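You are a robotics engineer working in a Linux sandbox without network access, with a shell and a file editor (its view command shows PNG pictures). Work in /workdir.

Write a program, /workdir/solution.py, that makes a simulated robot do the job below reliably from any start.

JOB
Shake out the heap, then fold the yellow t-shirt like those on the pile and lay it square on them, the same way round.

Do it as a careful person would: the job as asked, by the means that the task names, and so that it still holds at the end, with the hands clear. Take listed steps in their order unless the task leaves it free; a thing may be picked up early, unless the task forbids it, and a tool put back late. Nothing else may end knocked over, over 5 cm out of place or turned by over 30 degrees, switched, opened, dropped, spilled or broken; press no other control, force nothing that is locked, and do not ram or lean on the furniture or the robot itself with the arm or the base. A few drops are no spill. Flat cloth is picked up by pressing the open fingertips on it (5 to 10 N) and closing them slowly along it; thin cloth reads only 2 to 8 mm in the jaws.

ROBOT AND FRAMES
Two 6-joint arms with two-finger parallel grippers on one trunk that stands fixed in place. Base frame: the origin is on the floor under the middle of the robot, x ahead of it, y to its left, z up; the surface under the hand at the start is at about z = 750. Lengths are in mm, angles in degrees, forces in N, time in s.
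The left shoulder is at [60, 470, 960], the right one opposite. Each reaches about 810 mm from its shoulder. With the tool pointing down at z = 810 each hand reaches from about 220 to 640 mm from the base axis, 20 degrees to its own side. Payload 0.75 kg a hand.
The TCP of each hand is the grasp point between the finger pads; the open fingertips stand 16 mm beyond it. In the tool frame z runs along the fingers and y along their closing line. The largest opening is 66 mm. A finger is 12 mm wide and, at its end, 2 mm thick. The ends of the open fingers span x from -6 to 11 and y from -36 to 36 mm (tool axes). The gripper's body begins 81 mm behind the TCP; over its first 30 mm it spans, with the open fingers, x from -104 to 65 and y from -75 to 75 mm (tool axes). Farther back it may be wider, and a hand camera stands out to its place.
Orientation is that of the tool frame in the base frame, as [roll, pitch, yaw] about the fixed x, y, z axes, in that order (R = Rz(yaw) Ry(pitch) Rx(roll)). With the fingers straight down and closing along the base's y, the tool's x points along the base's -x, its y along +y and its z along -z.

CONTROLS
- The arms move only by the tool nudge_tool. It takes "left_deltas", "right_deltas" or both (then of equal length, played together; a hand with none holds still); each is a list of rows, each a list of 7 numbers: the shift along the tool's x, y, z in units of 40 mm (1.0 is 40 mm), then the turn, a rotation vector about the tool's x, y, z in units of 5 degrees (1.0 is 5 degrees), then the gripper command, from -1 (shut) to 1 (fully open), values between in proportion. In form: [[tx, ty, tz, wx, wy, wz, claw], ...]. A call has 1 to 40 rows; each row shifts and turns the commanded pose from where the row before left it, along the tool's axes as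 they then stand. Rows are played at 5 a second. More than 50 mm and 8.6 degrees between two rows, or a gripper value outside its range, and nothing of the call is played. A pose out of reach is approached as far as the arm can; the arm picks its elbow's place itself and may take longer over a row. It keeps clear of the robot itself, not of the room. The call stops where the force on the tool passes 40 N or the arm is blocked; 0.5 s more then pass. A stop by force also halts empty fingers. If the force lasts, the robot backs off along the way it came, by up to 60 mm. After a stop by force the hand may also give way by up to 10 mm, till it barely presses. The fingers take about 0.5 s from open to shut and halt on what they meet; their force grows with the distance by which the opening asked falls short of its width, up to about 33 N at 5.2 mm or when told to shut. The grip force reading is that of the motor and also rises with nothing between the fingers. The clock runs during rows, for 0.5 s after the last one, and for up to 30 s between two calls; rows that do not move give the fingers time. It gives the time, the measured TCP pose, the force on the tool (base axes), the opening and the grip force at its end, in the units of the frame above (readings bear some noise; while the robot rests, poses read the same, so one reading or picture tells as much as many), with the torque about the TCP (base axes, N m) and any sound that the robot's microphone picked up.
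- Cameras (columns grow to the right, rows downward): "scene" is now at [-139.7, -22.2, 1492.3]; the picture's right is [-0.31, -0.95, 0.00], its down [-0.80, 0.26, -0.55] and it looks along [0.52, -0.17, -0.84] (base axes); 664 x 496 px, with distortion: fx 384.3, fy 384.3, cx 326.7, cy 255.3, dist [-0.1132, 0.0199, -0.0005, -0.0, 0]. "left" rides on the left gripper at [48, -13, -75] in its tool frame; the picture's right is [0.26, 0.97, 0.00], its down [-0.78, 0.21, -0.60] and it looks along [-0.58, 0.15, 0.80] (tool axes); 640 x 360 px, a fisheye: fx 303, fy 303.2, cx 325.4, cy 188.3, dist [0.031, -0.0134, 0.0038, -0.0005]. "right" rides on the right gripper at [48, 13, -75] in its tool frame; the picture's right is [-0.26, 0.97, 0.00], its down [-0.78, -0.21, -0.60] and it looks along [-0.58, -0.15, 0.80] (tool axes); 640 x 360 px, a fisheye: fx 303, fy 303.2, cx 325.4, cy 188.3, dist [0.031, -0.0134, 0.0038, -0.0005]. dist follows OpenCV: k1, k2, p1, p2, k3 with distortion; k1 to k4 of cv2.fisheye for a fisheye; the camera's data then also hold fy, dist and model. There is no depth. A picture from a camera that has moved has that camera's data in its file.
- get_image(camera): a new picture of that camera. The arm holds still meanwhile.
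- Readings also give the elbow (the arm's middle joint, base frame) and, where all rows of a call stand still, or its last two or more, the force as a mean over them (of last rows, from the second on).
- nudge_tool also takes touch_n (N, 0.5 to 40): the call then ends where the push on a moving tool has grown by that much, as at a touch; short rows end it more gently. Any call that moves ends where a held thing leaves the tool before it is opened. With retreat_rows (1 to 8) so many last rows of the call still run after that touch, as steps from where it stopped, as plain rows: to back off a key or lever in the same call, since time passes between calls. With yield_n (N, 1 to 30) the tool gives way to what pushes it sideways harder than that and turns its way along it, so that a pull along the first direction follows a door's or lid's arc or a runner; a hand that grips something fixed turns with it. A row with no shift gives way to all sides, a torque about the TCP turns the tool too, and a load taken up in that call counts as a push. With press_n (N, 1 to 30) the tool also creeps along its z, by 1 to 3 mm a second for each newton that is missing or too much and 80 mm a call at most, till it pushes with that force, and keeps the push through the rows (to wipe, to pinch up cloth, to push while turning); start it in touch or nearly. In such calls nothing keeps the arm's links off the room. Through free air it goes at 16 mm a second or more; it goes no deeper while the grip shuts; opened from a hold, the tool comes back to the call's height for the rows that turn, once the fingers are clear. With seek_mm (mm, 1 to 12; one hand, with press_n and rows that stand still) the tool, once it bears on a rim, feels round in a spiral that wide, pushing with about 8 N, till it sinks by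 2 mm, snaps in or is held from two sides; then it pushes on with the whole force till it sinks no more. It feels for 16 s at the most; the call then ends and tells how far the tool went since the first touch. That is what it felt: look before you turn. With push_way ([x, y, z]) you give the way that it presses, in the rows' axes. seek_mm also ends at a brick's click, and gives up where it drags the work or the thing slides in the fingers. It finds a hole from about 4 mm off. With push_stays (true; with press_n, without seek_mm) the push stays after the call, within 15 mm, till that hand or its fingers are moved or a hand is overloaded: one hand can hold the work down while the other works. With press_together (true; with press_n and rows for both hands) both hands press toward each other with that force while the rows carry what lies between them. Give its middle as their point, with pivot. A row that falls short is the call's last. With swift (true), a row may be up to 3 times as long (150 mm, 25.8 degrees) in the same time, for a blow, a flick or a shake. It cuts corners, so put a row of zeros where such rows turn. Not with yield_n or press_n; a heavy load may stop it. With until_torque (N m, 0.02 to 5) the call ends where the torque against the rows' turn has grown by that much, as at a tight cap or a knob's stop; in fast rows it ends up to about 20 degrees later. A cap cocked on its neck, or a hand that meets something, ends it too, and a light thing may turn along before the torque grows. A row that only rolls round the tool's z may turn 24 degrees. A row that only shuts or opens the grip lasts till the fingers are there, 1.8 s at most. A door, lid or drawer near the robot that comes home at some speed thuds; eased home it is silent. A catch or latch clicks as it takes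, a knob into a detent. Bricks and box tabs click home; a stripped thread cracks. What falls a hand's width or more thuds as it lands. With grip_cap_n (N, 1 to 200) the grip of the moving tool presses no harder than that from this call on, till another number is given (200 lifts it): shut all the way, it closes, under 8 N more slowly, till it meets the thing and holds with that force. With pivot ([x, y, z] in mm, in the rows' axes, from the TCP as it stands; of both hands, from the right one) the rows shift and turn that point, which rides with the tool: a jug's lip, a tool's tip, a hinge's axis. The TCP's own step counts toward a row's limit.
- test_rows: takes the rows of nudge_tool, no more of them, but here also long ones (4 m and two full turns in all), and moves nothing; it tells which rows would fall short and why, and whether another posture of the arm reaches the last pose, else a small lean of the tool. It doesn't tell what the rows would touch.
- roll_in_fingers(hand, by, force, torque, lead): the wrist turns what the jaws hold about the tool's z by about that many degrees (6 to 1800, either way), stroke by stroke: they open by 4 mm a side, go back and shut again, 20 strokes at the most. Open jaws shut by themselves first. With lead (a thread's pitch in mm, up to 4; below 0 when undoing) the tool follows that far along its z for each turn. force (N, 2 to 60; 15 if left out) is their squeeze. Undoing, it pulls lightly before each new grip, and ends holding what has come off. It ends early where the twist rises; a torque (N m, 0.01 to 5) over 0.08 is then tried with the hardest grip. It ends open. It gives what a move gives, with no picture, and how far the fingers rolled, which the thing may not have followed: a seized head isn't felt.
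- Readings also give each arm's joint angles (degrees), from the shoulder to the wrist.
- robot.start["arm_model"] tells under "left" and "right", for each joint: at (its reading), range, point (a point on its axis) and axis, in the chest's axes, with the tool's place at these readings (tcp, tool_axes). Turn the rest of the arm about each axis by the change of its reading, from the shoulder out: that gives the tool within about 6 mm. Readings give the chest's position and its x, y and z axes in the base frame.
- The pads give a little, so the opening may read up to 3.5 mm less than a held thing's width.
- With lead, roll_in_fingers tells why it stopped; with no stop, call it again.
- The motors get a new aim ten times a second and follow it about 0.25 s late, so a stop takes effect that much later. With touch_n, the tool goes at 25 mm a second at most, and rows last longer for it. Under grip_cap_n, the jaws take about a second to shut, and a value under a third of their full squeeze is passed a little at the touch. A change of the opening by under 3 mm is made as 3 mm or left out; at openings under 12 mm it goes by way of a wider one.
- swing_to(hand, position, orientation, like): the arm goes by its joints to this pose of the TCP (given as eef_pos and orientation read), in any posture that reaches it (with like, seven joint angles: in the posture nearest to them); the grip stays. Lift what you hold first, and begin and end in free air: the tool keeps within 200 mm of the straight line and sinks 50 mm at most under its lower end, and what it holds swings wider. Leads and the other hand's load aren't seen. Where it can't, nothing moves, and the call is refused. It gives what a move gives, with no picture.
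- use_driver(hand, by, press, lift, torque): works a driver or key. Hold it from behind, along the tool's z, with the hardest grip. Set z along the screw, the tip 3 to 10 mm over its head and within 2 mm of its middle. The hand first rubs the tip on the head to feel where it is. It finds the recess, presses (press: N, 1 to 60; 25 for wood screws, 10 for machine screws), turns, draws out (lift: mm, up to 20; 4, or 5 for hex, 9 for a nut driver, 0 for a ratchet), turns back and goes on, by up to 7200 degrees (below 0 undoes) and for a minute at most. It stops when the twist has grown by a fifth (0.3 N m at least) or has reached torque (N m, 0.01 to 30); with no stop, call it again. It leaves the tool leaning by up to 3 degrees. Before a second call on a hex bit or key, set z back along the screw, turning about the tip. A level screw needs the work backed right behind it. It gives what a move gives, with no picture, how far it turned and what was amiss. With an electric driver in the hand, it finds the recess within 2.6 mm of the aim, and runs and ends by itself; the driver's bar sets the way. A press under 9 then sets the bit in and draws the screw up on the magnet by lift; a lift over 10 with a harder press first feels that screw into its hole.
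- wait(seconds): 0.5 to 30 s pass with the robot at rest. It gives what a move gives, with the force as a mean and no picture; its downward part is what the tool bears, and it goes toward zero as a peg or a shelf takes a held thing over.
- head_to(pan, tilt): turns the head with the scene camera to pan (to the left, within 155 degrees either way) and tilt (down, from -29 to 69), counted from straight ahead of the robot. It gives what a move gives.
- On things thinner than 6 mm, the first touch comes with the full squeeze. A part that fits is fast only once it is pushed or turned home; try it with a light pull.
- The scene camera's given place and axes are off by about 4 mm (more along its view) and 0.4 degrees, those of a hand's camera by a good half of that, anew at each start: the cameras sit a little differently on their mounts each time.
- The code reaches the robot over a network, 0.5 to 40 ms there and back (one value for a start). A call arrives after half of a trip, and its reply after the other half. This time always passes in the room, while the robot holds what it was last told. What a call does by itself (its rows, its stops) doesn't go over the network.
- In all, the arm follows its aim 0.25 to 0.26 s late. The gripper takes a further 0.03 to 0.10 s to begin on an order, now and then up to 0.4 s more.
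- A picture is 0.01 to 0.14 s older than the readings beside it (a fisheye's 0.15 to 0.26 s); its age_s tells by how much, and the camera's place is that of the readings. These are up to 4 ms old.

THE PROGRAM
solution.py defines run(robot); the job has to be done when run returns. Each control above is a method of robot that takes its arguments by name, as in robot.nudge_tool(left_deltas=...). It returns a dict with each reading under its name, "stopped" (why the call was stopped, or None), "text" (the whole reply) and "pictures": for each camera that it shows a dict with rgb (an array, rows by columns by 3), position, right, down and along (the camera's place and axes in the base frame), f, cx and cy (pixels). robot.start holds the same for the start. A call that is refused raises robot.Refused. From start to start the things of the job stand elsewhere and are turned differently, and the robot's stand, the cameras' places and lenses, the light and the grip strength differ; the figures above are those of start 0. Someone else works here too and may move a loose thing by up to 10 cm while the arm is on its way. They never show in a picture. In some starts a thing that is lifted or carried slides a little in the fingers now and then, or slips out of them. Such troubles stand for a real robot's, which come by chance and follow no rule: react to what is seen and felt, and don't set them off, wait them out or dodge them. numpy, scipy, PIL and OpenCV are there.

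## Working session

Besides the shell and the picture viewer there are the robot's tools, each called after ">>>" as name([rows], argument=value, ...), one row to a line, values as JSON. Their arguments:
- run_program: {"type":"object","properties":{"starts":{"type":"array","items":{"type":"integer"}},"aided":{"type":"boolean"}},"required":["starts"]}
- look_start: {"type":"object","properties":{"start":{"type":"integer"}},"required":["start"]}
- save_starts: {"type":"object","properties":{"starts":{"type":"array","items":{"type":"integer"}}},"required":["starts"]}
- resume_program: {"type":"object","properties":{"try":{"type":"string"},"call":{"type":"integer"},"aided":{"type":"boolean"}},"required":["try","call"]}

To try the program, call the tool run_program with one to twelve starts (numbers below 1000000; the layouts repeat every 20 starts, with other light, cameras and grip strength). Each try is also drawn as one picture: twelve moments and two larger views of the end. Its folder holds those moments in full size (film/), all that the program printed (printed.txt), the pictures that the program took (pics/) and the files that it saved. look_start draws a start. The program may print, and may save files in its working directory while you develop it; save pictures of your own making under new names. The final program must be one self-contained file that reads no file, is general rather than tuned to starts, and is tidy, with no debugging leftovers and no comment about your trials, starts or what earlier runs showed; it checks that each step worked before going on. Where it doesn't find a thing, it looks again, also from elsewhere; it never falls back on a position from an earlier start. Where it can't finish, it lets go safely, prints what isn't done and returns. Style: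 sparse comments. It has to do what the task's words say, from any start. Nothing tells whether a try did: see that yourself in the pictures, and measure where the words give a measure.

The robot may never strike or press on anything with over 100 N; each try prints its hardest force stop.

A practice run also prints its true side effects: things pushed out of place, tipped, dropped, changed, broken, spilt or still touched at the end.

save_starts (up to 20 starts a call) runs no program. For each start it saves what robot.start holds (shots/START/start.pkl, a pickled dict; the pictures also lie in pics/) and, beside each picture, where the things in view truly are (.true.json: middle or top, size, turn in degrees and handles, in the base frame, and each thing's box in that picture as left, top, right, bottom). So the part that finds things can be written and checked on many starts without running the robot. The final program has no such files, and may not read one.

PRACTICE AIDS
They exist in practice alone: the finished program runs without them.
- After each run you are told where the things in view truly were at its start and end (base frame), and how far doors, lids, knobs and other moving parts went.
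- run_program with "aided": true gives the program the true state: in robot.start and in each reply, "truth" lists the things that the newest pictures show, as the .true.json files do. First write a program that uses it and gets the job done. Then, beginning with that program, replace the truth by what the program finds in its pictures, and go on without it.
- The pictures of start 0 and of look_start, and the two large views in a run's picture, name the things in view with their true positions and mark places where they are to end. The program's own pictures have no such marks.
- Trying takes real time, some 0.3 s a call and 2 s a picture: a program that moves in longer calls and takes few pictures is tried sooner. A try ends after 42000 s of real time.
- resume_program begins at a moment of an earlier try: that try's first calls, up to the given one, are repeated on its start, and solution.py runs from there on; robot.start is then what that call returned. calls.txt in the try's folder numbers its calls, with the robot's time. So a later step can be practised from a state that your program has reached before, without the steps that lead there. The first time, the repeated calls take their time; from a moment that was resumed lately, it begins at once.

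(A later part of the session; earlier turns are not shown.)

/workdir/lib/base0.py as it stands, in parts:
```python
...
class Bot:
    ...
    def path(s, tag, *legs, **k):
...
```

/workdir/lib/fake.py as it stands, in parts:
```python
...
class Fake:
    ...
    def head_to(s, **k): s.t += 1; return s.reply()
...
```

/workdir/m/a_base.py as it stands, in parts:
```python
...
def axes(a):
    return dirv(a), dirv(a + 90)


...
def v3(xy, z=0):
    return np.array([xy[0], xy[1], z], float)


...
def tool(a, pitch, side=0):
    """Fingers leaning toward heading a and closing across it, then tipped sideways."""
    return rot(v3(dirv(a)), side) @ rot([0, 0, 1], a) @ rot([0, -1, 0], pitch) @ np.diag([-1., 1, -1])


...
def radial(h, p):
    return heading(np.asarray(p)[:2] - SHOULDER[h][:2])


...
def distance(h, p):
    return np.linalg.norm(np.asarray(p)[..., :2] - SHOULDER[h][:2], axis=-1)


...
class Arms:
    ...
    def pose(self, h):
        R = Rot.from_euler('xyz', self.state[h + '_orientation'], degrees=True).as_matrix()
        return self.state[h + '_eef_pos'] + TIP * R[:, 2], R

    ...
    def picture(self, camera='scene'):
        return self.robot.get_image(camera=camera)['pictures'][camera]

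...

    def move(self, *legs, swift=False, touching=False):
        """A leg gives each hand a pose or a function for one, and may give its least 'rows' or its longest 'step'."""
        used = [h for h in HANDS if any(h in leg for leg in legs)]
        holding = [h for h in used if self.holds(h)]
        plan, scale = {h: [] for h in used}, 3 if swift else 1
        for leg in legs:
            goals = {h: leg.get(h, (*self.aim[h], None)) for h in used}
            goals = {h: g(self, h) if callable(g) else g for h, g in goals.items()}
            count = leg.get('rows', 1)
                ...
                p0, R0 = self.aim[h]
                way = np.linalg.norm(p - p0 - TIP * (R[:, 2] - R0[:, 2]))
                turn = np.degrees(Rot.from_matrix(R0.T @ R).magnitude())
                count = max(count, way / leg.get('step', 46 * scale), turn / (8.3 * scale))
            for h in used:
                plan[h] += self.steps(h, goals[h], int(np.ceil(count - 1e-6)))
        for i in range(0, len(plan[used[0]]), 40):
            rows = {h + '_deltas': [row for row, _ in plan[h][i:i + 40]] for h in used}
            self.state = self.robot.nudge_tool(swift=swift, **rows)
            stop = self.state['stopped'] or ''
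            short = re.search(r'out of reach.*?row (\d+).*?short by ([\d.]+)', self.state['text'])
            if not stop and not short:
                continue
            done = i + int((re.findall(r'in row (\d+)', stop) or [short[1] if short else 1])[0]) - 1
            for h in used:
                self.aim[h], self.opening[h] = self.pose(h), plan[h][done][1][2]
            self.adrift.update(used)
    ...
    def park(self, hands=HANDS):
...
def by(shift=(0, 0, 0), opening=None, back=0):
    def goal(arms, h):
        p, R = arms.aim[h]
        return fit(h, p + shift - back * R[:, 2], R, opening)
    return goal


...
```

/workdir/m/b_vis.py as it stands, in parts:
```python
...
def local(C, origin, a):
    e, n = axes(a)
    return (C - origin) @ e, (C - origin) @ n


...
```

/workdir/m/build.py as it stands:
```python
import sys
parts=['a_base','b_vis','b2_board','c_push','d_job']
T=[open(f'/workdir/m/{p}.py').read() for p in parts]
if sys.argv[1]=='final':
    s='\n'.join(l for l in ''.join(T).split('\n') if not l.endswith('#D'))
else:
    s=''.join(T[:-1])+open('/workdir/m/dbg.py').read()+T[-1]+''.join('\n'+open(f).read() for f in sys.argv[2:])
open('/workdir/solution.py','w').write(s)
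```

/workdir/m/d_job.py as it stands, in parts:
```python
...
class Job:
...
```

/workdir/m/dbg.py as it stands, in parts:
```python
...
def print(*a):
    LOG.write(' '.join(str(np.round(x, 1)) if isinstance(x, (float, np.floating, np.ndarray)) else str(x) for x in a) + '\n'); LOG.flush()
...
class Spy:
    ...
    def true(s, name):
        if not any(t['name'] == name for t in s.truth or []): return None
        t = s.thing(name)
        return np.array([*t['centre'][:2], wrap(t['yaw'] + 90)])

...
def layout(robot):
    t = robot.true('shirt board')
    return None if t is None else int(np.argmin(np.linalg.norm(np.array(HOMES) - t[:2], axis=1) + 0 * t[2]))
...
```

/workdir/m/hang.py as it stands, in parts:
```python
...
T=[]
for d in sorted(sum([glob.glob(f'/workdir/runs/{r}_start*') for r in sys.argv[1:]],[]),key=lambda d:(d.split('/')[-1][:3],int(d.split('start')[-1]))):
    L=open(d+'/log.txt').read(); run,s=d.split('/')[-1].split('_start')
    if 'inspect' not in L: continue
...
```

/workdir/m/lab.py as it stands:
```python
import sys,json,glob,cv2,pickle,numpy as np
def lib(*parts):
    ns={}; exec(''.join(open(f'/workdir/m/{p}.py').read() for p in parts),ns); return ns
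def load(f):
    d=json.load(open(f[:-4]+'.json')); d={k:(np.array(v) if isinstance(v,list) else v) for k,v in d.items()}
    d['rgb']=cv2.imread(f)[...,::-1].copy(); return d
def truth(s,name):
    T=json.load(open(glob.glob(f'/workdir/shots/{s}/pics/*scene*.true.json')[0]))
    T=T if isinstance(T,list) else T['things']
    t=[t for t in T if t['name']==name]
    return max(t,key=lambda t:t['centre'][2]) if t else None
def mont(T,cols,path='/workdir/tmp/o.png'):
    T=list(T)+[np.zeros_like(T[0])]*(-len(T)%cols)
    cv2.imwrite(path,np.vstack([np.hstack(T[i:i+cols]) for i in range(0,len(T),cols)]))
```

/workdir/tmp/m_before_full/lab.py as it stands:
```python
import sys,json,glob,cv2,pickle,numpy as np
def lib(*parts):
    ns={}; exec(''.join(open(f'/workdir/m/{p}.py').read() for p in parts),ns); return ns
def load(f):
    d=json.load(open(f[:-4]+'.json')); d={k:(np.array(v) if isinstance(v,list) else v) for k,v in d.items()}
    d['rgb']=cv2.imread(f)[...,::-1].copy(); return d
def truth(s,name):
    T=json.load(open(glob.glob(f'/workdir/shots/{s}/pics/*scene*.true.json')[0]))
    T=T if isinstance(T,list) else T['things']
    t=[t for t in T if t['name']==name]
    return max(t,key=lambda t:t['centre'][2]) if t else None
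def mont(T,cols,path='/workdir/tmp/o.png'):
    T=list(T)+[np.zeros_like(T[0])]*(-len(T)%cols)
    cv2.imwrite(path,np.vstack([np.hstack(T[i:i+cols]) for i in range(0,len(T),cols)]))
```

```bash
cd /workdir; cat > m/res.py <<'E'
"""python3 m/res.py RUN : the end state on the pile, from above"""
import sys,re; sys.path.insert(0,'/workdir/m')
from lab import *
T=[]
for d in sorted(sum([glob.glob(f'/workdir/runs/{r}'+('' if 'start' in r else '_start*')) for r in sys.argv[1:]],[]),key=lambda d:(d.split('/')[-1][:3],int(d.split('start')[-1]))):
    L=open(d+'/log.txt').read()
    if 'inspect' not in L: continue
    R=sorted(glob.glob(d+'/pics/*right.png'))
    im=cv2.resize(cv2.imread(R[-1])[:250,170:480],None,fx=1.5,fy=1.5,interpolation=cv2.INTER_CUBIC)[::-1,::-1].copy()
    v=re.findall(r'^variant.*',L,re.M); cv2.putText(im,d.split('/')[-1]+' '+re.sub(r"[{}' ]",'',v[0].split('{')[1] if v and '{' in v[0] else ''),(5,15),0,.45,(255,0,0),1)
    T.append(im)
mont(T,4)
E
python3 m/res.py 032; for s in 2 6 7 8 14 16 18 4 11 13 17 12; do echo "== $s"; grep -E "^variant|Not done|Trying|RETRY|SHORT|^strip|^packet|force on the tool" runs/032_start$s/log.txt | grep -v TEXT | cut -c1-190; done
```

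```text
== 2
variant 2 {'u': -315, 'du': 0, 'lift': 0.85, 'rel': 1, 'side': 8}
strip [657.6   4.3] -0.3 [101, 96, 107, 105, 102, 103, 94, 96, 93, 88]
#115 nudge_tool stroke<slide_board<bring_near dt 4 15:41 clock 142.6 stop stopped in row 5 (right hand): the force on the tool passed its limit at 40 N (the readings are from after the stop)
#121 nudge_tool stroke<slide_board<bring_near dt 3 15:41 clock 151.6 stop stopped in row 4 (right hand): the force on the tool passed its limit at 48 N (the readings are from after the stop)
#127 nudge_tool stroke<slide_board<bring_near dt 3 15:41 clock 160.6 stop stopped in row 4 (right hand): the force on the tool passed its limit at 43 N (the readings are from after the stop)
#133 nudge_tool stroke<slide_board<bring_near dt 3 15:42 clock 169.5 stop stopped in row 4 (right hand): the force on the tool passed its limit at 48 N (the readings are from after the stop)
#139 nudge_tool stroke<slide_board<bring_near dt 3 15:42 clock 178.4 stop stopped in row 4 (right hand): the force on the tool passed its limit at 41 N (the readings are from after the stop)
#145 nudge_tool stroke<slide_board<bring_near dt 2 15:42 clock 187.3 stop stopped in row 4 (right hand): the force on the tool passed its limit at 49 N (the readings are from after the stop)
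#151 nudge_tool stroke<slide_board<bring_near dt 2 15:43 clock 196.3 stop stopped in row 4 (right hand): the force on the tool passed its limit at 46 N (the readings are from after the stop)
Not done: the pile could not be brought within reach of both hands
== 6
variant 6 {'u': -298, 'du': -18, 'lift': 0.95, 'rel': 2, 'side': 8}
strip [646.3  16.2] -2.5 [106, 98, 97, 100, 93, 88, 91, 90, 87, 91]
packet [409.5  22.5] 1.5 top -119.8 end 113.2 [120, 119, 120, 120, 117, 121, 111, 103]
   RETRY ['left']
== 7
variant 7 {'u': -315, 'du': 0, 'lift': 0.85, 'rel': 3, 'side': 14}
strip [654.   23.1] -1.7 [87, 79, 91, 93, 94, 100, 104, 100, 102, 100]
packet [416.5  31.2] -0.0 top -118.3 end 107.5 [106, 107, 109, 107, 109, 107, 106, 105]
== 8
variant 8 {'u': -298, 'du': -18, 'lift': 0.95, 'rel': 1, 'side': 8}
strip [648.4  -8.7] -1.6 [77, 79, 88, 91, 100, 92, 100, 100, 92, 104]
packet [417.2   2.5] 1.8 top -115.3 end 110.4 [112, 101, 117, 112, 114, 119, 100, 109]
#184 nudge_tool stroke<slide_board<push_back dt 11 15:52 clock 239.0 stop stopped in row 4 (right hand): the force on the tool passed its limit at 60 N (the readings are from after the stop)
#191 nudge_tool stroke<slide_board<push_back dt 11 15:53 clock 248.4 stop stopped in row 4 (right hand): the force on the tool passed its limit at 48 N (the readings are from after the stop)
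#198 nudge_tool stroke<slide_board<push_back dt 11 15:54 clock 257.8 stop stopped in row 4 (right hand): the force on the tool passed its limit at 56 N (the readings are from after the stop)
#205 nudge_tool stroke<slide_board<push_back dt 9 15:54 clock 267.1 stop stopped in row 4 (right hand): the force on the tool passed its limit at 62 N (the readings are from after the stop);
#212 nudge_tool stroke<slide_board<push_back dt 10 15:55 clock 276.4 stop stopped in row 4 (right hand): the force on the tool passed its limit at 57 N (the readings are from after the stop)
#219 nudge_tool stroke<slide_board<push_back dt 11 15:56 clock 285.6 stop stopped in row 4 (right hand): the force on the tool passed its limit at 49 N (the readings are from after the stop)
Not done: the pile is not back in its place
== 14
variant 14 {'u': -315, 'du': 0, 'lift': 0.85, 'rel': 2, 'side': 8}
strip [651.1 -37. ] -9.2 [83, 93, 99, 93, 97, 93, 89, 91, 85, 89]
#103 nudge_tool stroke<slide_board<bring_near dt 6 15:34 clock 120.4 stop stopped in row 5 (right hand): the force on the tool passed its limit at 49 N (the readings are from after the stop)
#108 nudge_tool stroke<slide_board<bring_near dt 7 15:35 clock 127.5 stop stopped in row 10 (right hand): the force on the tool passed its limit at 64 N (the readings are from after the stop
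#110 nudge_tool stroke<slide_board<bring_near dt 5 15:35 clock 129.9 stop stopped in row 5 (right hand): the force on the tool passed its limit at 54 N (the readings are from after the stop)
#117 nudge_tool stroke<slide_board<bring_near dt 5 15:35 clock 138.9 stop stopped in row 5 (right hand): the force on the tool passed its limit at 54 N (the readings are from after the stop)
#124 nudge_tool stroke<slide_board<bring_near dt 7 15:36 clock 147.9 stop stopped in row 6 (right hand): the force on the tool passed its limit at 55 N (the readings are from after the stop)
#129 nudge_tool stroke<slide_board<bring_near dt 8 15:36 clock 154.9 stop stopped in row 10 (right hand): the force on the tool passed its limit at 60 N (the readings are from after the stop
#131 nudge_tool stroke<slide_board<bring_near dt 6 15:36 clock 157.2 stop stopped in row 5 (right hand): the force on the tool passed its limit at 51 N (the readings are from after the stop)
#138 nudge_tool stroke<slide_board<bring_near dt 5 15:37 clock 166.1 stop stopped in row 5 (right hand): the force on the tool passed its limit at 58 N (the readings are from after the stop)
#143 nudge_tool stroke<slide_board<bring_near dt 8 15:37 clock 173.1 stop stopped in row 10 (right hand): the force on the tool passed its limit at 46 N (the readings are from after the stop
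#145 nudge_tool stroke<slide_board<bring_near dt 7 15:37 clock 175.4 stop stopped in row 5 (right hand): the force on the tool passed its limit at 56 N (the readings are from after the stop)
Not done: the pile could not be brought within reach of both hands
== 16
variant 16 {'u': -298, 'du': -18, 'lift': 0.95, 'rel': 3, 'side': 14}
strip [653.9   9.1] -0.6 [96, 83, 86, 90, 89, 93, 95, 92, 99, 93]
packet [404.5  21.9] 0.0 top -118.3 end 111.5 [93, 95, 102, 98, 102, 102, 96, 103]
== 18
variant 18 {'u': -315, 'du': 0, 'lift': 0.85, 'rel': 1, 'side': 8}
strip [681.3  19. ] 0.8 [84, 80, 87, 87, 90, 88, 87, 88, 87, 88]
packet [394.3  29. ] 5.7 top -127.1 end 118.3 [84, 93, 92, 93, 96, 95, 95, 95]
== 4
variant 4 {'u': -298, 'du': -18, 'lift': 0.95, 'rel': 2, 'side': 8}
strip [646.2  19.2] 3.1 [80, 69, 78, 80, 85, 88, 90, 89, 98, 88]
packet [402.7   0.8] 8.9 top -116.3 end 109.5 [92, 90, 91, 92, 94, 93, 92, 92]
== 11
variant 11 {'u': -315, 'du': 0, 'lift': 0.85, 'rel': 3, 'side': 14}
strip [648.1   9.2] -1.0 [91, 88, 92, 93, 94, 95, 97, 93, 86, 90]
packet [405.3  14.8] 0.0 top -117.1 end 112.7 [92, 91, 101, 101, 103, 107, 103, 106]
== 13
variant 13 {'u': -298, 'du': -18, 'lift': 0.95, 'rel': 1, 'side': 8}
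strip [669.   18.9] 3.6 [75, 57, 73, 74, 80, 85, 85, 84, 88, 81]
packet [436.1  -3.1] -0.0 top -121.9 end 113.1 [94, 99, 99, 100, 97, 95, 95, 93]
#153 nudge_tool stroke<slide_board<push_back dt 14 15:53 clock 191.5 stop stopped in row 4 (right hand): the force on the tool passed its limit at 58 N (the readings are from after the stop)
== 17
variant 17 {'u': -315, 'du': 0, 'lift': 0.85, 'rel': 2, 'side': 8}
strip [645.5   4.6] -1.8 [83, 84, 96, 94, 93, 91, 90, 92, 89, 85]
packet [417.1  16.8] 5.2 top -116.7 end 110.6 [109, 85, 111, 102, 108, 112, 104, 111]
== 12
variant 12 {'u': -298, 'du': -18, 'lift': 0.95, 'rel': 3, 'side': 14}
strip [651.   -6.7] -0.9 [82, 74, 87, 91, 93, 94, 98, 96, 99, 95]
packet [406.   2.] -0.2 top -119.3 end 111.9 [114, 112, 114, 112, 109, 113, 97, 110]
#148 nudge_tool stroke<slide_board<push_back dt 18 15:50 clock 192.4 stop stopped in row 4 (right hand): the force on the tool passed its limit at 51 N (the readings are from after the stop)
#159 nudge_tool stroke<slide_board<push_back dt 6 15:51 clock 209.8 stop stopped in row 11 (right hand): the force on the tool passed its limit at 57 N (the readings are from after the stop)
```

View /workdir/tmp/o.png

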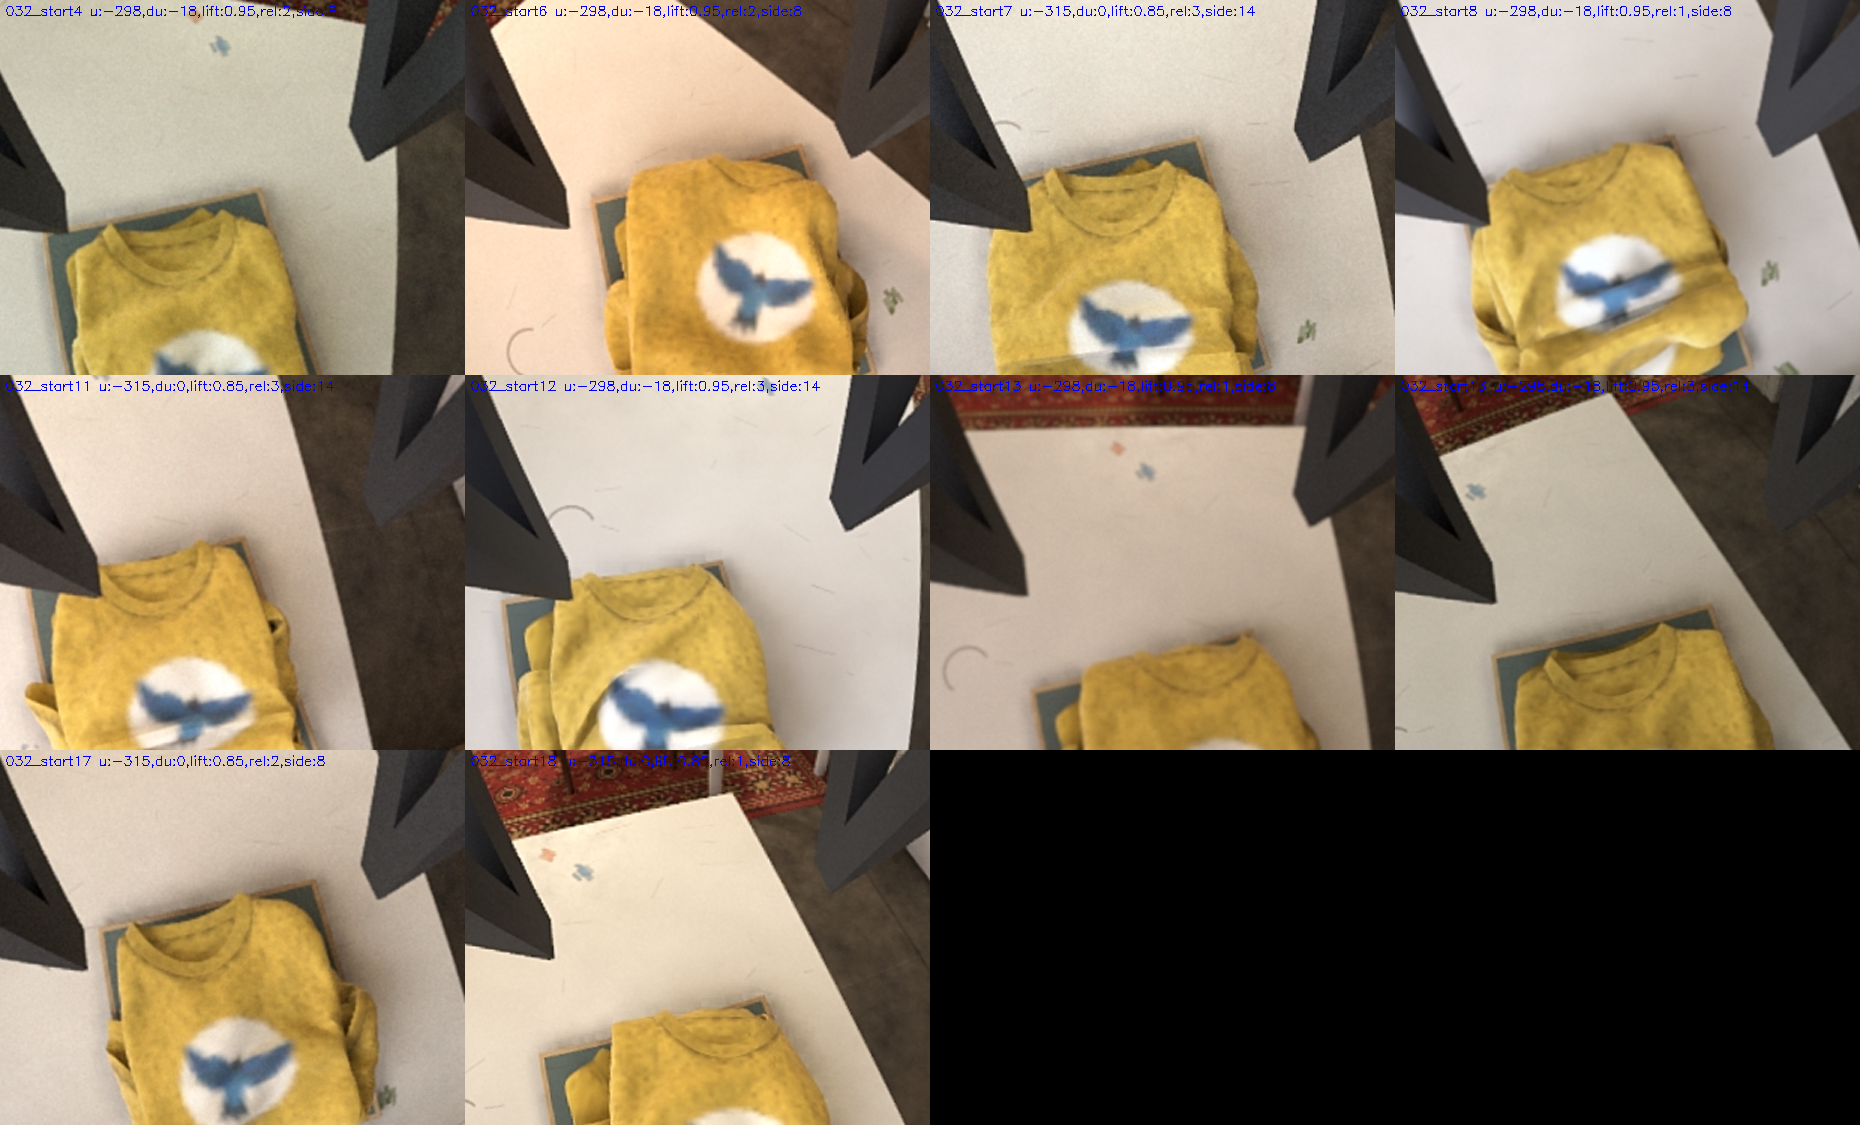

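```bash
cd /workdir; grep -B8 -A12 "^#115 " runs/032_start2/log.txt | grep -v TEXT | cut -c1-200; echo; grep -B8 -A22 "^#103 " runs/032_start14/log.txt | grep -v TEXT| cut -c1-200; echo; grep -B8 -A5 "^#184 " runs/032_start8/log.txt | grep -v TEXT| cut -c1-200;  echo; grep -B8 -A5 "^#153 " runs/032_start13/log.txt | grep -v TEXT| cut -c1-200; echo; grep -B8 -A3 -E "^#(148|159) " runs/032_start12/log.txt | grep -v TEXT| cut -c1-200
```

```text
    l [287, 496, 1022] lag [-3, -4, -8] F [-5, 0, -4] w 45.6 q [1, 86, -18]
    r [285, -497, 1024] lag [-5, 3, -6] F [-4, 0, -4] w 46.4 q [2, 87, -19]
#113 get_image survey<slide_board<bring_near.s dt 1 15:40 clock None stop None
    T [[325, 96, 755], [307, -76, 756], [421, -11, 773], [402, 50, 779]] [307.0, 5.0, 752.0] 0.3 787.0 | c [417.0, 0.0, 763.0] [[497, -118, 773], [516, 94, 770], [323, 117, 776], [296, -101, 768]]
board [ 429. -335.  -31.] true [ 427. -331.  -31.]
goal [ 429. -335.  -31.] plan (array([ 436., -479.,   59.]), array([ 476., -440.,   68.]), ('right', 14))
#114 nudge_tool stroke<slide_board<bring_near dt 9 15:41 clock 141.2 stop None
    r [424, -496, 753] lag [1, 3, 1] F [0, -2, 7] w 65.9 q [28, 32, -95]
#115 nudge_tool stroke<slide_board<bring_near dt 4 15:41 clock 142.6 stop stopped in row 5 (right hand): the force on the tool passed its limit at 40 N (the readings are from after the stop); the comm
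    r [445, -486, 752] lag [-30, -41, 0] F [7, 0, 0] w 65.9 q [25, 35, -90]
#116 nudge_tool stroke<slide_board<bring_near dt 4 15:41 clock 144.2 stop None
    r [427, -516, 924] lag [-6, 0, -7] F [0, 1, -4] w 65.9 q [16, 65, -81]
#117 swing_to park<stroke<slide_board dt 4 15:41 clock 145.7 stop None
    r [291, -501, 1026] lag [-142, 14, 96] F [5, -2, 2] w 65.9 q [0, 87, -18]
#118 nudge_tool park<stroke<slide_board dt 3 15:41 clock 146.6 stop None
    l [287, 497, 1023] lag [-3, -3, -7] F [1, 0, 0] w 45.6 q [1, 87, -18]

#100 get_image survey<slide_board<bring_near.s dt 1 15:34 clock None stop None
    T [[308, 76, 779], [286, -62, 760], [390, 33, 759], [379, 38, 772]] [286.0, 0.0, 752.0] 0.3 808.0 | c [399.0, -8.0, 765.0] [[472, -118, 771], [501, 69, 761], [301, 86, 755], [278, -70, 771]]
board [ 381. -443.   10.] true [ 382. -438.   10.]
goal [ 381. -443.   10.] plan (array([ 264., -529.,   10.]), array([ 340., -533.,   21.]), ('right', 0))
#101 nudge_tool stroke<slide_board<bring_near dt 8 15:34 clock 118.1 stop None
    r [246, -530, 750] lag [6, 2, 4] F [-2, 0, 27] w 65.8 q [2, 18, -30]
#102 nudge_tool stroke<slide_board<bring_near dt 2 15:34 clock 119.0 stop None
    r [245, -531, 757] lag [4, 2, 2] F [1, -1, 4] w 65.9 q [2, 20, -30]
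#103 nudge_tool stroke<slide_board<bring_near dt 6 15:34 clock 120.4 stop stopped in row 5 (right hand): the force on the tool passed its limit at 49 N (the readings are from after the stop); the comm
    r [263, -528, 756] lag [-72, 8, 2] F [1, 0, 6] w 65.8 q [2, 26, -29]
#104 nudge_tool stroke<slide_board<bring_near dt 6 15:34 clock 121.9 stop None
    r [229, -537, 926] lag [-4, 2, -8] F [0, 2, -4] w 65.9 q [0, 71, -34]
#105 swing_to park<stroke<slide_board dt 3 15:35 clock 123.1 stop None
    r [286, -500, 1023] lag [53, 39, 89] F [-4, 0, -4] w 65.9 q [0, 87, -18]
#106 nudge_tool park<stroke<slide_board dt 2 15:35 clock 124.0 stop None
    l [285, 499, 1026] lag [-5, -1, -4] F [0, 1, 1] w 45.8 q [2, 87, -20]
    r [286, -500, 1024] lag [-4, 0, -6] F [-5, 1, -3] w 46.1 q [0, 87, -18]
#107 get_image survey<slide_board<bring_near.s dt 1 15:35 clock None stop None
    T [[308, 76, 779], [286, -62, 760], [390, 33, 759], [379, 38, 772]] [286.0, 0.0, 752.0] 0.3 808.0 | c [399.0, -8.0, 765.0] [[472, -118, 771], [501, 69, 761], [301, 86, 755], [278, -70, 771]]
board [ 381. -443.   10.] true [ 382. -437.   10.]
goal [ 381. -443.   10.] plan (array([ 264., -529.,   10.]), array([ 340., -533.,   21.]), ('right', 0))
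#108 nudge_tool stroke<slide_board<bring_near dt 7 15:35 clock 127.5 stop stopped in row 10 (right hand): the force on the tool passed its limit at 64 N (the readings are from after the stop); the com
    r [239, -533, 750] lag [-1, 0, 4] F [-2, 1, 8] w 65.4 q [1, 18, -30]
#109 nudge_tool stroke<slide_board<bring_near dt 2 15:35 clock 128.5 stop None

#181 get_image survey<slide_board<push_back.s dt 1 15:52 clock None stop None
    T [[447, -247, 802], [423, -433, 805], [415, -408, 827], [406, -346, 809]] [505.0, -345.0, 791.0] 0.3 862.0 | c [386.0, -356.0, 821.0] [[322, -454, 843], [485, -443, 804], [498, -275, 795], [320, 
board [ 385.  -349.     1.5] true [ 383. -345.    2.]
goal [ 470.  -341.    -3.5] plan (array([ 255., -336.,    2.]), array([ 336., -329.,   -2.]), ('right', 0))
#182 nudge_tool stroke<slide_board<push_back dt 6 15:52 clock 236.9 stop None
    r [234, -330, 751] lag [4, 7, 5] F [0, 1, 3] w 66.1 q [0, 21, 38]
#183 nudge_tool stroke<slide_board<push_back dt 2 15:52 clock 237.8 stop None
    r [234, -331, 762] lag [3, 6, 5] F [1, 0, 2] w 66.1 q [0, 23, 38]
#184 nudge_tool stroke<slide_board<push_back dt 11 15:52 clock 239.0 stop stopped in row 4 (right hand): the force on the tool passed its limit at 60 N (the readings are from after the stop); the comm
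    r [249, -334, 756] lag [-82, -5, 4] F [1, 0, 4] w 65.7 q [1, 26, 31]
#185 nudge_tool stroke<slide_board<push_back dt 20 15:52 clock 240.5 stop None

#150 get_image survey<slide_board<push_back.s dt 1 15:52 clock None stop None
    T [[415, -182, 810], [500, -333, 805], [434, -306, 810], [409, -223, 811]] [538.0, -283.0, 799.0] 0.3 852.0 | c [407.0, -297.0, 817.0] [[374, -412, 821], [554, -329, 785], [493, -188, 801], [299, 
board [ 419. -281.   25.] true [ 408. -286.   25.]
goal [ 482. -334.   23.] plan (array([ 274., -278.,   25.]), array([ 313., -245.,   18.]), ('right', 0))
#151 nudge_tool stroke<slide_board<push_back dt 6 15:52 clock 189.4 stop None
    r [253, -289, 751] lag [1, -1, 5] F [-2, -3, 35] w 65.9 q [0, 26, 18]
#152 nudge_tool stroke<slide_board<push_back dt 2 15:52 clock 190.3 stop None
    r [253, -289, 756] lag [1, -1, -1] F [2, 1, 3] w 65.7 q [0, 28, 18]
#153 nudge_tool stroke<slide_board<push_back dt 14 15:53 clock 191.5 stop stopped in row 4 (right hand): the force on the tool passed its limit at 58 N (the readings are from after the stop); the comm
    r [260, -284, 753] lag [-48, -37, -5] F [5, 3, -4] w 65.7 q [0, 33, 18]
#154 nudge_tool stroke<slide_board<push_back dt 15 15:53 clock 193.0 stop None

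#145 get_image survey<slide_board<push_back.s dt 2 15:49 clock None stop None
    T [[390, -174, 768], [450, -335, 806], [417, -297, 814], [380, -246, 808]] [514.0, -264.0, 798.0] 0.3 859.0 | c [382.0, -289.0, 820.0] [[339, -397, 845], [522, -332, 785], [488, -190, 806], [283, 
board [ 391.  -278.    19.5] true [ 390. -275.   19.]
goal [ 419.  -237.    27.5] plan (array([ 268., -321.,   20.]), array([ 306., -308.,   20.]), ('right', 0))
#146 nudge_tool stroke<slide_board<push_back dt 6 15:49 clock 190.2 stop None
    r [250, -324, 750] lag [5, 5, 4] F [-1, 1, 10] w 66.0 q [0, 22, 18]
#147 nudge_tool stroke<slide_board<push_back dt 2 15:49 clock 191.1 stop None
    r [249, -325, 759] lag [3, 5, 3] F [0, -1, 3] w 66.0 q [0, 24, 18]
#148 nudge_tool stroke<slide_board<push_back dt 18 15:50 clock 192.4 stop stopped in row 4 (right hand): the force on the tool passed its limit at 51 N (the readings are from after the stop); the comm
    r [267, -320, 752] lag [-34, -11, -2] F [5, 2, -5] w 66.0 q [1, 31, 16]
--
#157 nudge_tool park<stroke<slide_board dt 2 15:51 clock 206.3 stop None
    l [283, 498, 1027] lag [-7, -2, -3] F [1, 1, 0] w 46.4 q [1, 88, -18]
    r [295, -497, 1026] lag [5, 3, -4] F [5, 0, 2] w 46.0 q [0, 87, -16]
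#158 get_image survey<slide_board<push_back.s dt 2 15:51 clock None stop None
    T [[388, -147, 768], [458, -305, 806], [423, -269, 814], [382, -220, 808]] [518.0, -229.0, 797.0] 0.3 857.0 | c [387.0, -263.0, 819.0] [[344, -376, 838], [530, -297, 784], [487, -157, 806], [283, 
board [ 395. -251.   23.] true [ 394. -248.   23.]
goal [ 419.  -237.    27.5] plan (array([ 294., -346.,   23.]), array([ 328., -340.,   27.]), ('right', 14))
#159 nudge_tool stroke<slide_board<push_back dt 6 15:51 clock 209.8 stop stopped in row 11 (right hand): the force on the tool passed its limit at 57 N (the readings are from after the stop); the comm
    r [274, -358, 755] lag [2, -3, 9] F [0, 1, 3] w 65.0 q [-23, 5, 29]
```

```bash
cd /workdir; python3 m/seq.py 032 6,7,8,11,12,17,16,4,13,18 fold_half:0:758:150 fold_half:1:765:150 'bring_near:0:765:150'
```

```text
(no output)
```

View /workdir/tmp/o.png

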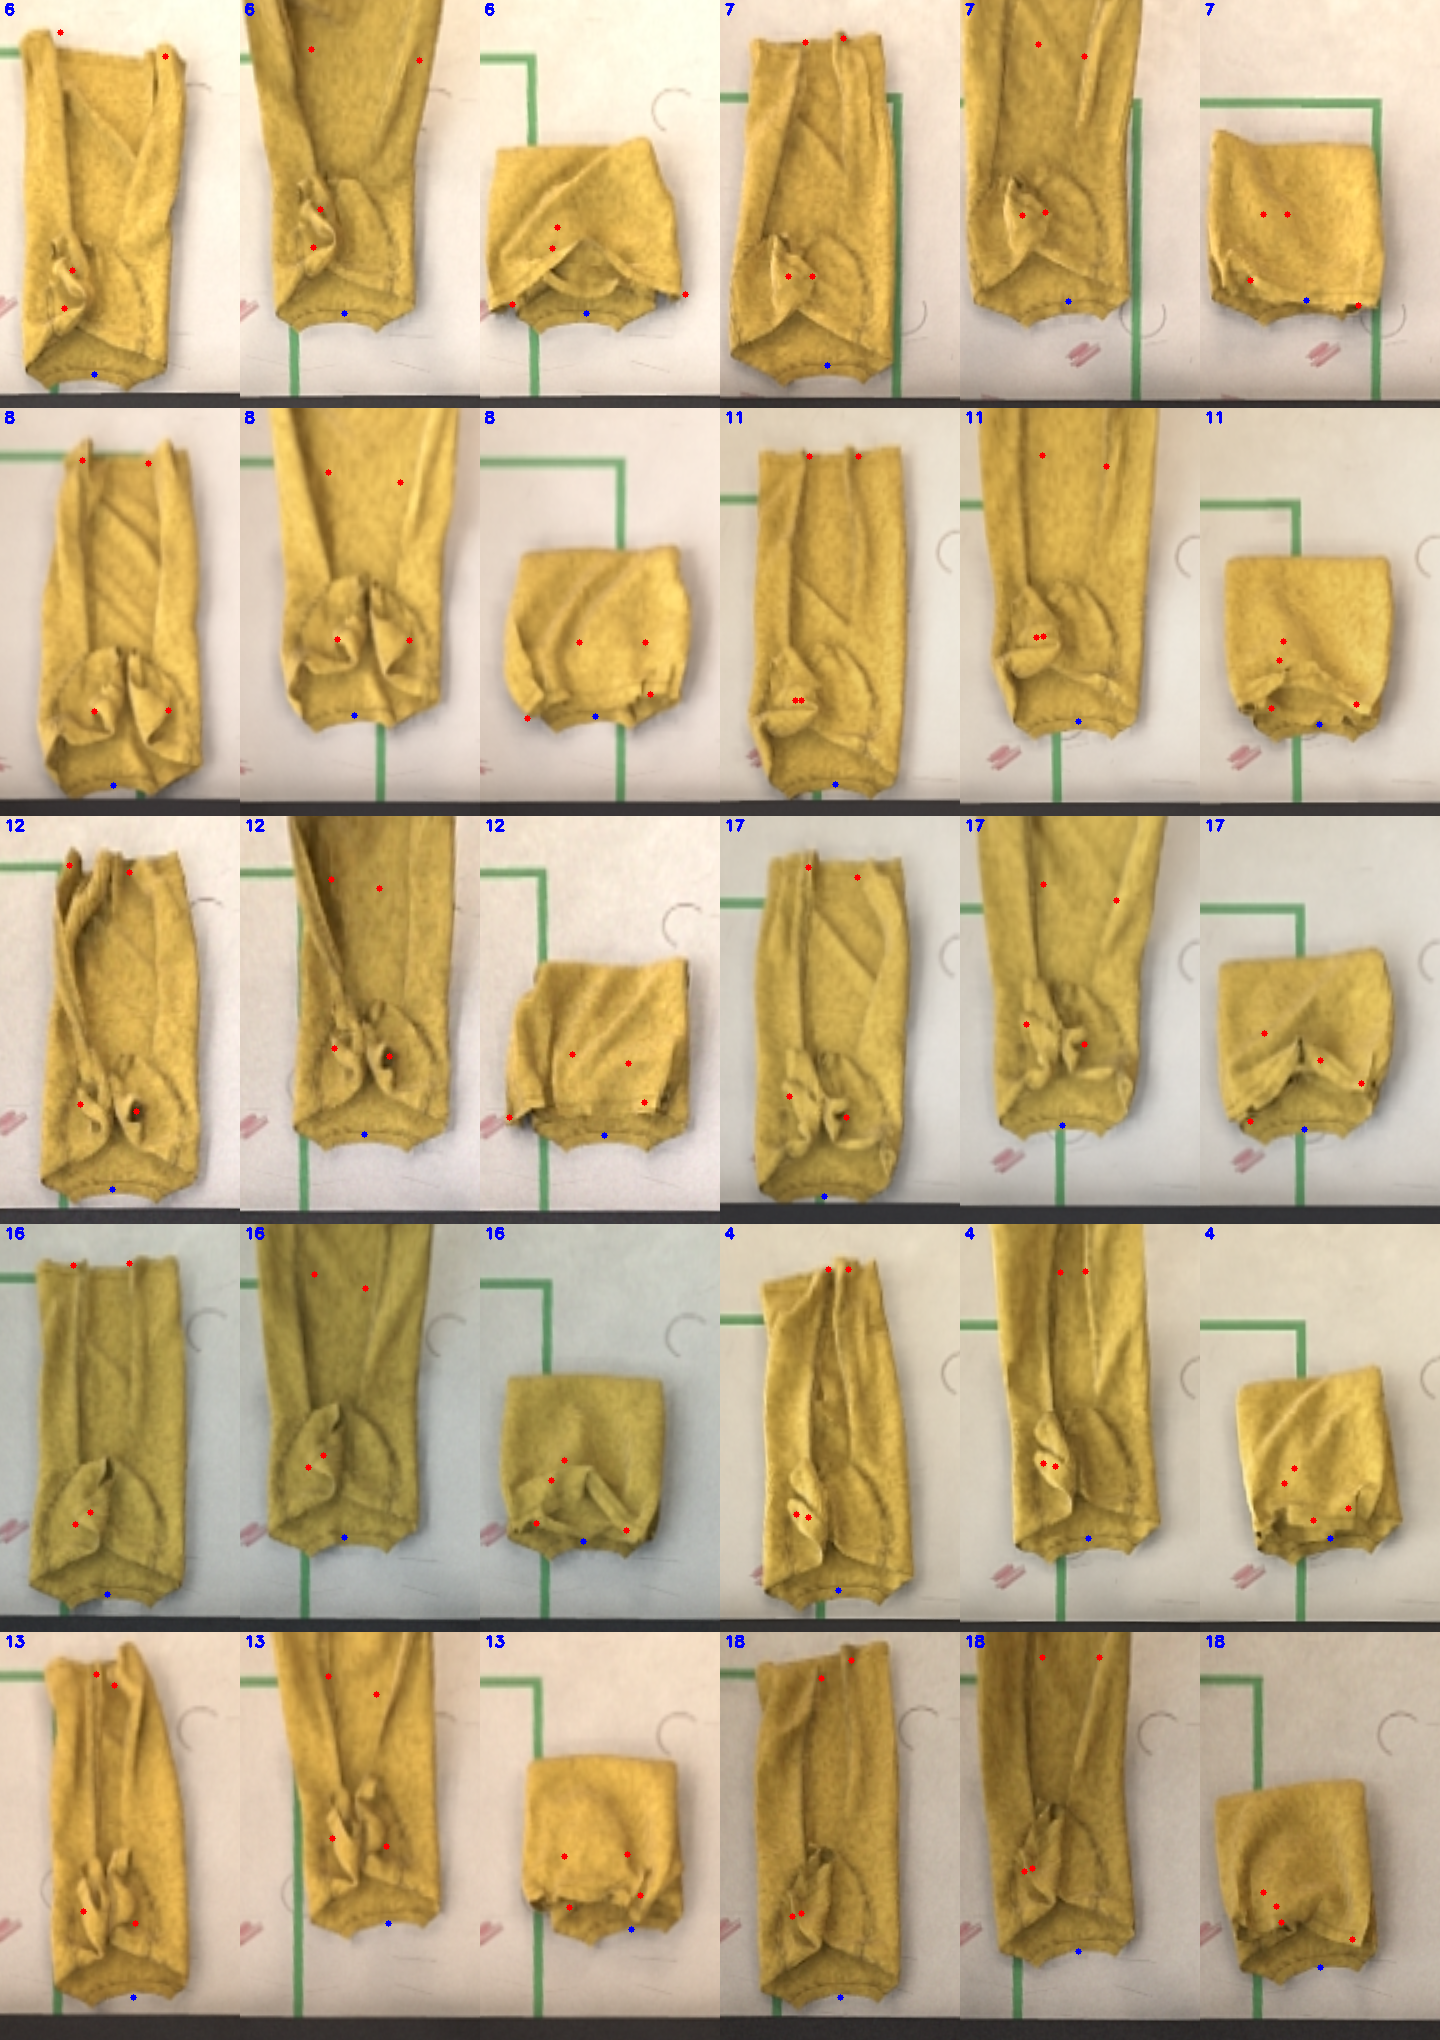

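```bash
cd /workdir; cat m/r_push.py; python3 - <<'E'
import re,glob,numpy as np
A=lambda s:np.array(re.findall(r'-?\d+\.?\d*(?:e[-+]\d+)?',s),float)
seen=set()
for d in sorted(glob.glob('runs/032_*')+glob.glob('runs/029_*')):
    L=open(d+'/log.txt').read()
    for m in re.finditer(r"true (\[.*?\])\ngoal \[.*?\] plan \(array\((.*?)\), array\((.*?)\), \('(\w+)', (\d+)\)\)\n(.*?)true (\[.*?\])",L,re.S):
        k0,k1=A(m[2]),A(m[3]); sh=np.array([60,-470 if m[4]=='right' else 470]); r=k0[:2]-sh
        off=abs((k0[2]-np.degrees(np.arctan2(r[1],r[0]))+180)%360-180)
        key=(d,*(k0/15).round())
        if off>85 or key in seen or 'None' in m[0][:80]: continue
        seen.add(key)
        zs=re.findall(r'stop (None|stopped).*?\n(?:    TEXT.*\n)*    [rl] \[\d+, -?\d+, (\d+)\] lag \[.*?(-?\d+)\] F \[(.*?)\]',m[6])[:3]
        print(d[5:],m[4][0],m[5],'dist',round(np.linalg.norm(r)),'off',round(off),'want',round(np.linalg.norm(k1[:2]-k0[:2])),'moved',round(np.linalg.norm(A(m[7])[:2]-A(m[1])[:2])),[(a[0],b,c,e) for a,b,c,e in zs])
E
```

```text
def run(robot):
    robot = Spy(robot)
    job = Job(robot); arms = job.arms
    robot.head_to(pan=0, tilt=50); arms.park(); job.survey(24)
    b = job.board; t = robot.true('shirt board')
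    var = {-382: 0, -438: 1, -391: 2, -327: 3, -234: 4, -331: 5}[min((-382, -438, -391, -327, -234, -331), key=lambda y: abs(y - t[1]))]
    z, pitch, step = [(752, 0, 8), (752, 0, 8), (758, 0, 100), (752, 0, 100), (758, 0, 8), (758, 10, 100)][var]
    print('variant', var, z, pitch, step)
    e, n = axes(b[2]); K = b[:2] - 130 * e - 60 * n * np.sign(b[2])
    def at(d, z): return {'right': (v3(K + d * e, z), tool(b[2], pitch), 66), 'step': 46 if z > 770 else 25}
    arms.move(at(-24, 930), at(-24, 790)); arms.move(at(-24, z)); arms.picture(); arms.picture('right')
    try:
        for d in (range(-16, 41, 8) if step == 8 else [60]):
            arms.move(at(d, z)); print(d, robot.true('shirt board'), np.round(arms.state['right_joint angles']), np.round(arms.state['right_orientation']))
    except Trouble as t:
        print(t)
    arms.picture(); arms.picture('right'); print(robot.true('shirt board'))
029_start14 r 0 dist 206 off 22 want 70 moved 6 [('s', '752', '0', '2, 0, 7'), ('N', '1130', '-8', '-5, -2, -5'), ('N', '1021', '161', '0, -1, -4')]
029_start2 r 14 dist 377 off 61 want 140 moved 92 [('N', '753', '1', '-9, -3, 4'), ('N', '913', '-17', '-1, 0, -5'), ('N', '1026', '-4', '-3, -1, -3')]
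029_start2 r 14 dist 380 off 66 want 25 moved 22 [('N', '752', '0', '-14, -11, 11'), ('N', '753', '1', '-7, -7, 3'), ('N', '919', '-11', '-1, 0, -4')]
029_start7 r 0 dist 202 off 23 want 113 moved 0 [('s', '753', '1', '3, -1, -1'), ('N', '1131', '-7', '-5, -1, -5'), ('N', '1021', '160', '-1, -1, -4')]
029_start8 r 14 dist 437 off 82 want 14 moved 8 [('N', '755', '3', '-8, -5, 1'), ('N', '754', '2', '-6, -4, 2'), ('N', '920', '-10', '0, 0, -4')]
032_start12 r 0 dist 256 off 16 want 40 moved 14 [('N', '750', '4', '-1, 1, 10'), ('N', '759', '3', '0, -1, 3'), ('s', '752', '-2', '5, 2, -5')]
032_start12 r 14 dist 265 off 5 want 35 moved 24 [('s', '755', '9', '0, 1, 3'), ('N', '763', '2', '0, -2, 4'), ('N', '758', '-2', '-8, -4, 4')]
032_start13 r 0 dist 288 off 17 want 51 moved 11 [('N', '751', '5', '-2, -3, 35'), ('N', '756', '-1', '2, 1, 3'), ('s', '753', '-5', '5, 3, -4')]
032_start14 r 0 dist 212 off 26 want 76 moved 1 [('N', '750', '4', '-2, 0, 27'), ('N', '757', '2', '1, -1, 4'), ('s', '756', '2', '1, 0, 6')]
032_start2 r 14 dist 376 off 60 want 56 moved 0 [('N', '753', '1', '0, -2, 7'), ('s', '752', '0', '7, 0, 0'), ('N', '924', '-7', '0, 1, -4')]
032_start8 r 14 dist 373 off 79 want 139 moved 101 [('N', '757', '5', '2, -2, 3'), ('N', '753', '1', '-9, -4, 1'), ('N', '753', '1', '-4, -4, 2')]
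032_start8 r 0 dist 237 off 32 want 81 moved 1 [('N', '751', '5', '0, 1, 3'), ('N', '762', '5', '1, 0, 2'), ('s', '756', '4', '1, 0, 4')]
032_start8 r 0 dist 230 off 30 want 80 moved 0 [('N', '750', '4', '0, -2, 25'), ('N', '758', '2', '1, -1, 4'), ('s', '755', '1', '1, 1, 7')]
```

```bash
cd /workdir; sed -i 's/def move(self, \*legs, swift=False, touching=False):/def move(self, *legs, swift=False, touching=False, **feel):/; s/self.state = self.robot.nudge_tool(swift=swift, \*\*rows)/self.state = self.robot.nudge_tool(swift=swift, **rows, **feel)/; s/if touching and .force. in stop:/if touching and stop:/' m/a_base.py
cat > m/r_push.py <<'E'

def run(robot):
    robot = Spy(robot)
    job = Job(robot); arms = job.arms; s = layout(robot)
    robot.head_to(pan=0, tilt=50); arms.park()
    k0 = {7: 0, 9: 1, 14: 2, 17: 3, 19: 4, 0: 5, 3: 0, 11: 2, 5: 4, 2: 1, 12: 3, 1: 5}[s]
    for k in range(k0, k0 + 3):
        var = k % 6
        arms.picture(); b = robot.true('shirt board')
        e, n = axes(b[2]); K = b[:2] - 130 * e - 40 * n * np.sign(b[2])
        def at(d, z, step=25): return {'right': (v3(K + d * e, z), tool(b[2], 0), 66), 'step': 46 if z > 770 else step}
        def here(): return (arms.pose('right')[0][:2] - K) @ e, arms.pose('right')[0][2]
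        def tell(tag): print('  P', tag, np.round(here()), 'F', np.round(local(np.array(arms.state['right_contact_force'][:2]), 0, b[2])), np.round(arms.state['right_contact_force'][2]), (arms.state['stopped'] or '')[:90])
        print('METHOD', var, 'dist', distance('right', K), 'off', b[2] - radial('right', K))
        arms.move(at(-24, 930), at(-24, 790), {}, at(-24, 754), touching=True); tell('down')
        if var == 0:
            for d in range(-9, 26, 4):
                arms.move(at(d, 756), touching=True); tell(d)
                if arms.state['stopped']: break
        elif var in (1, 2):
            arms.move(at(12, 753), touching=True, touch_n=14); tell('touch'); d, z = here(); up = (6, 10)[var - 1]
            arms.move(at(d + 4, z + up), at(d + 32, z + up), {}, touching=True); tell('push')
        elif var == 3:
            arms.move(at(-12, 752), at(8, 761, 10), at(28, 762), {}, touching=True); tell('ramp')
        elif var == 4:
            arms.move(at(28, 754, 6), {}, touching=True, yield_n=3); tell('yield')
        elif var == 5:
            arms.move(at(28, 760), {}, touching=True); tell('high')
        arms.move({'right': by(v3(-20 * e, 8))}, {'right': by((0, 0, 170))}); arms.park()
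        arms.picture(); print('  MOVED', np.round((robot.true('shirt board') - b)[:2] @ e))
E
python3 m/build.py dev m/r_push.py
```

```text
(no output)
```

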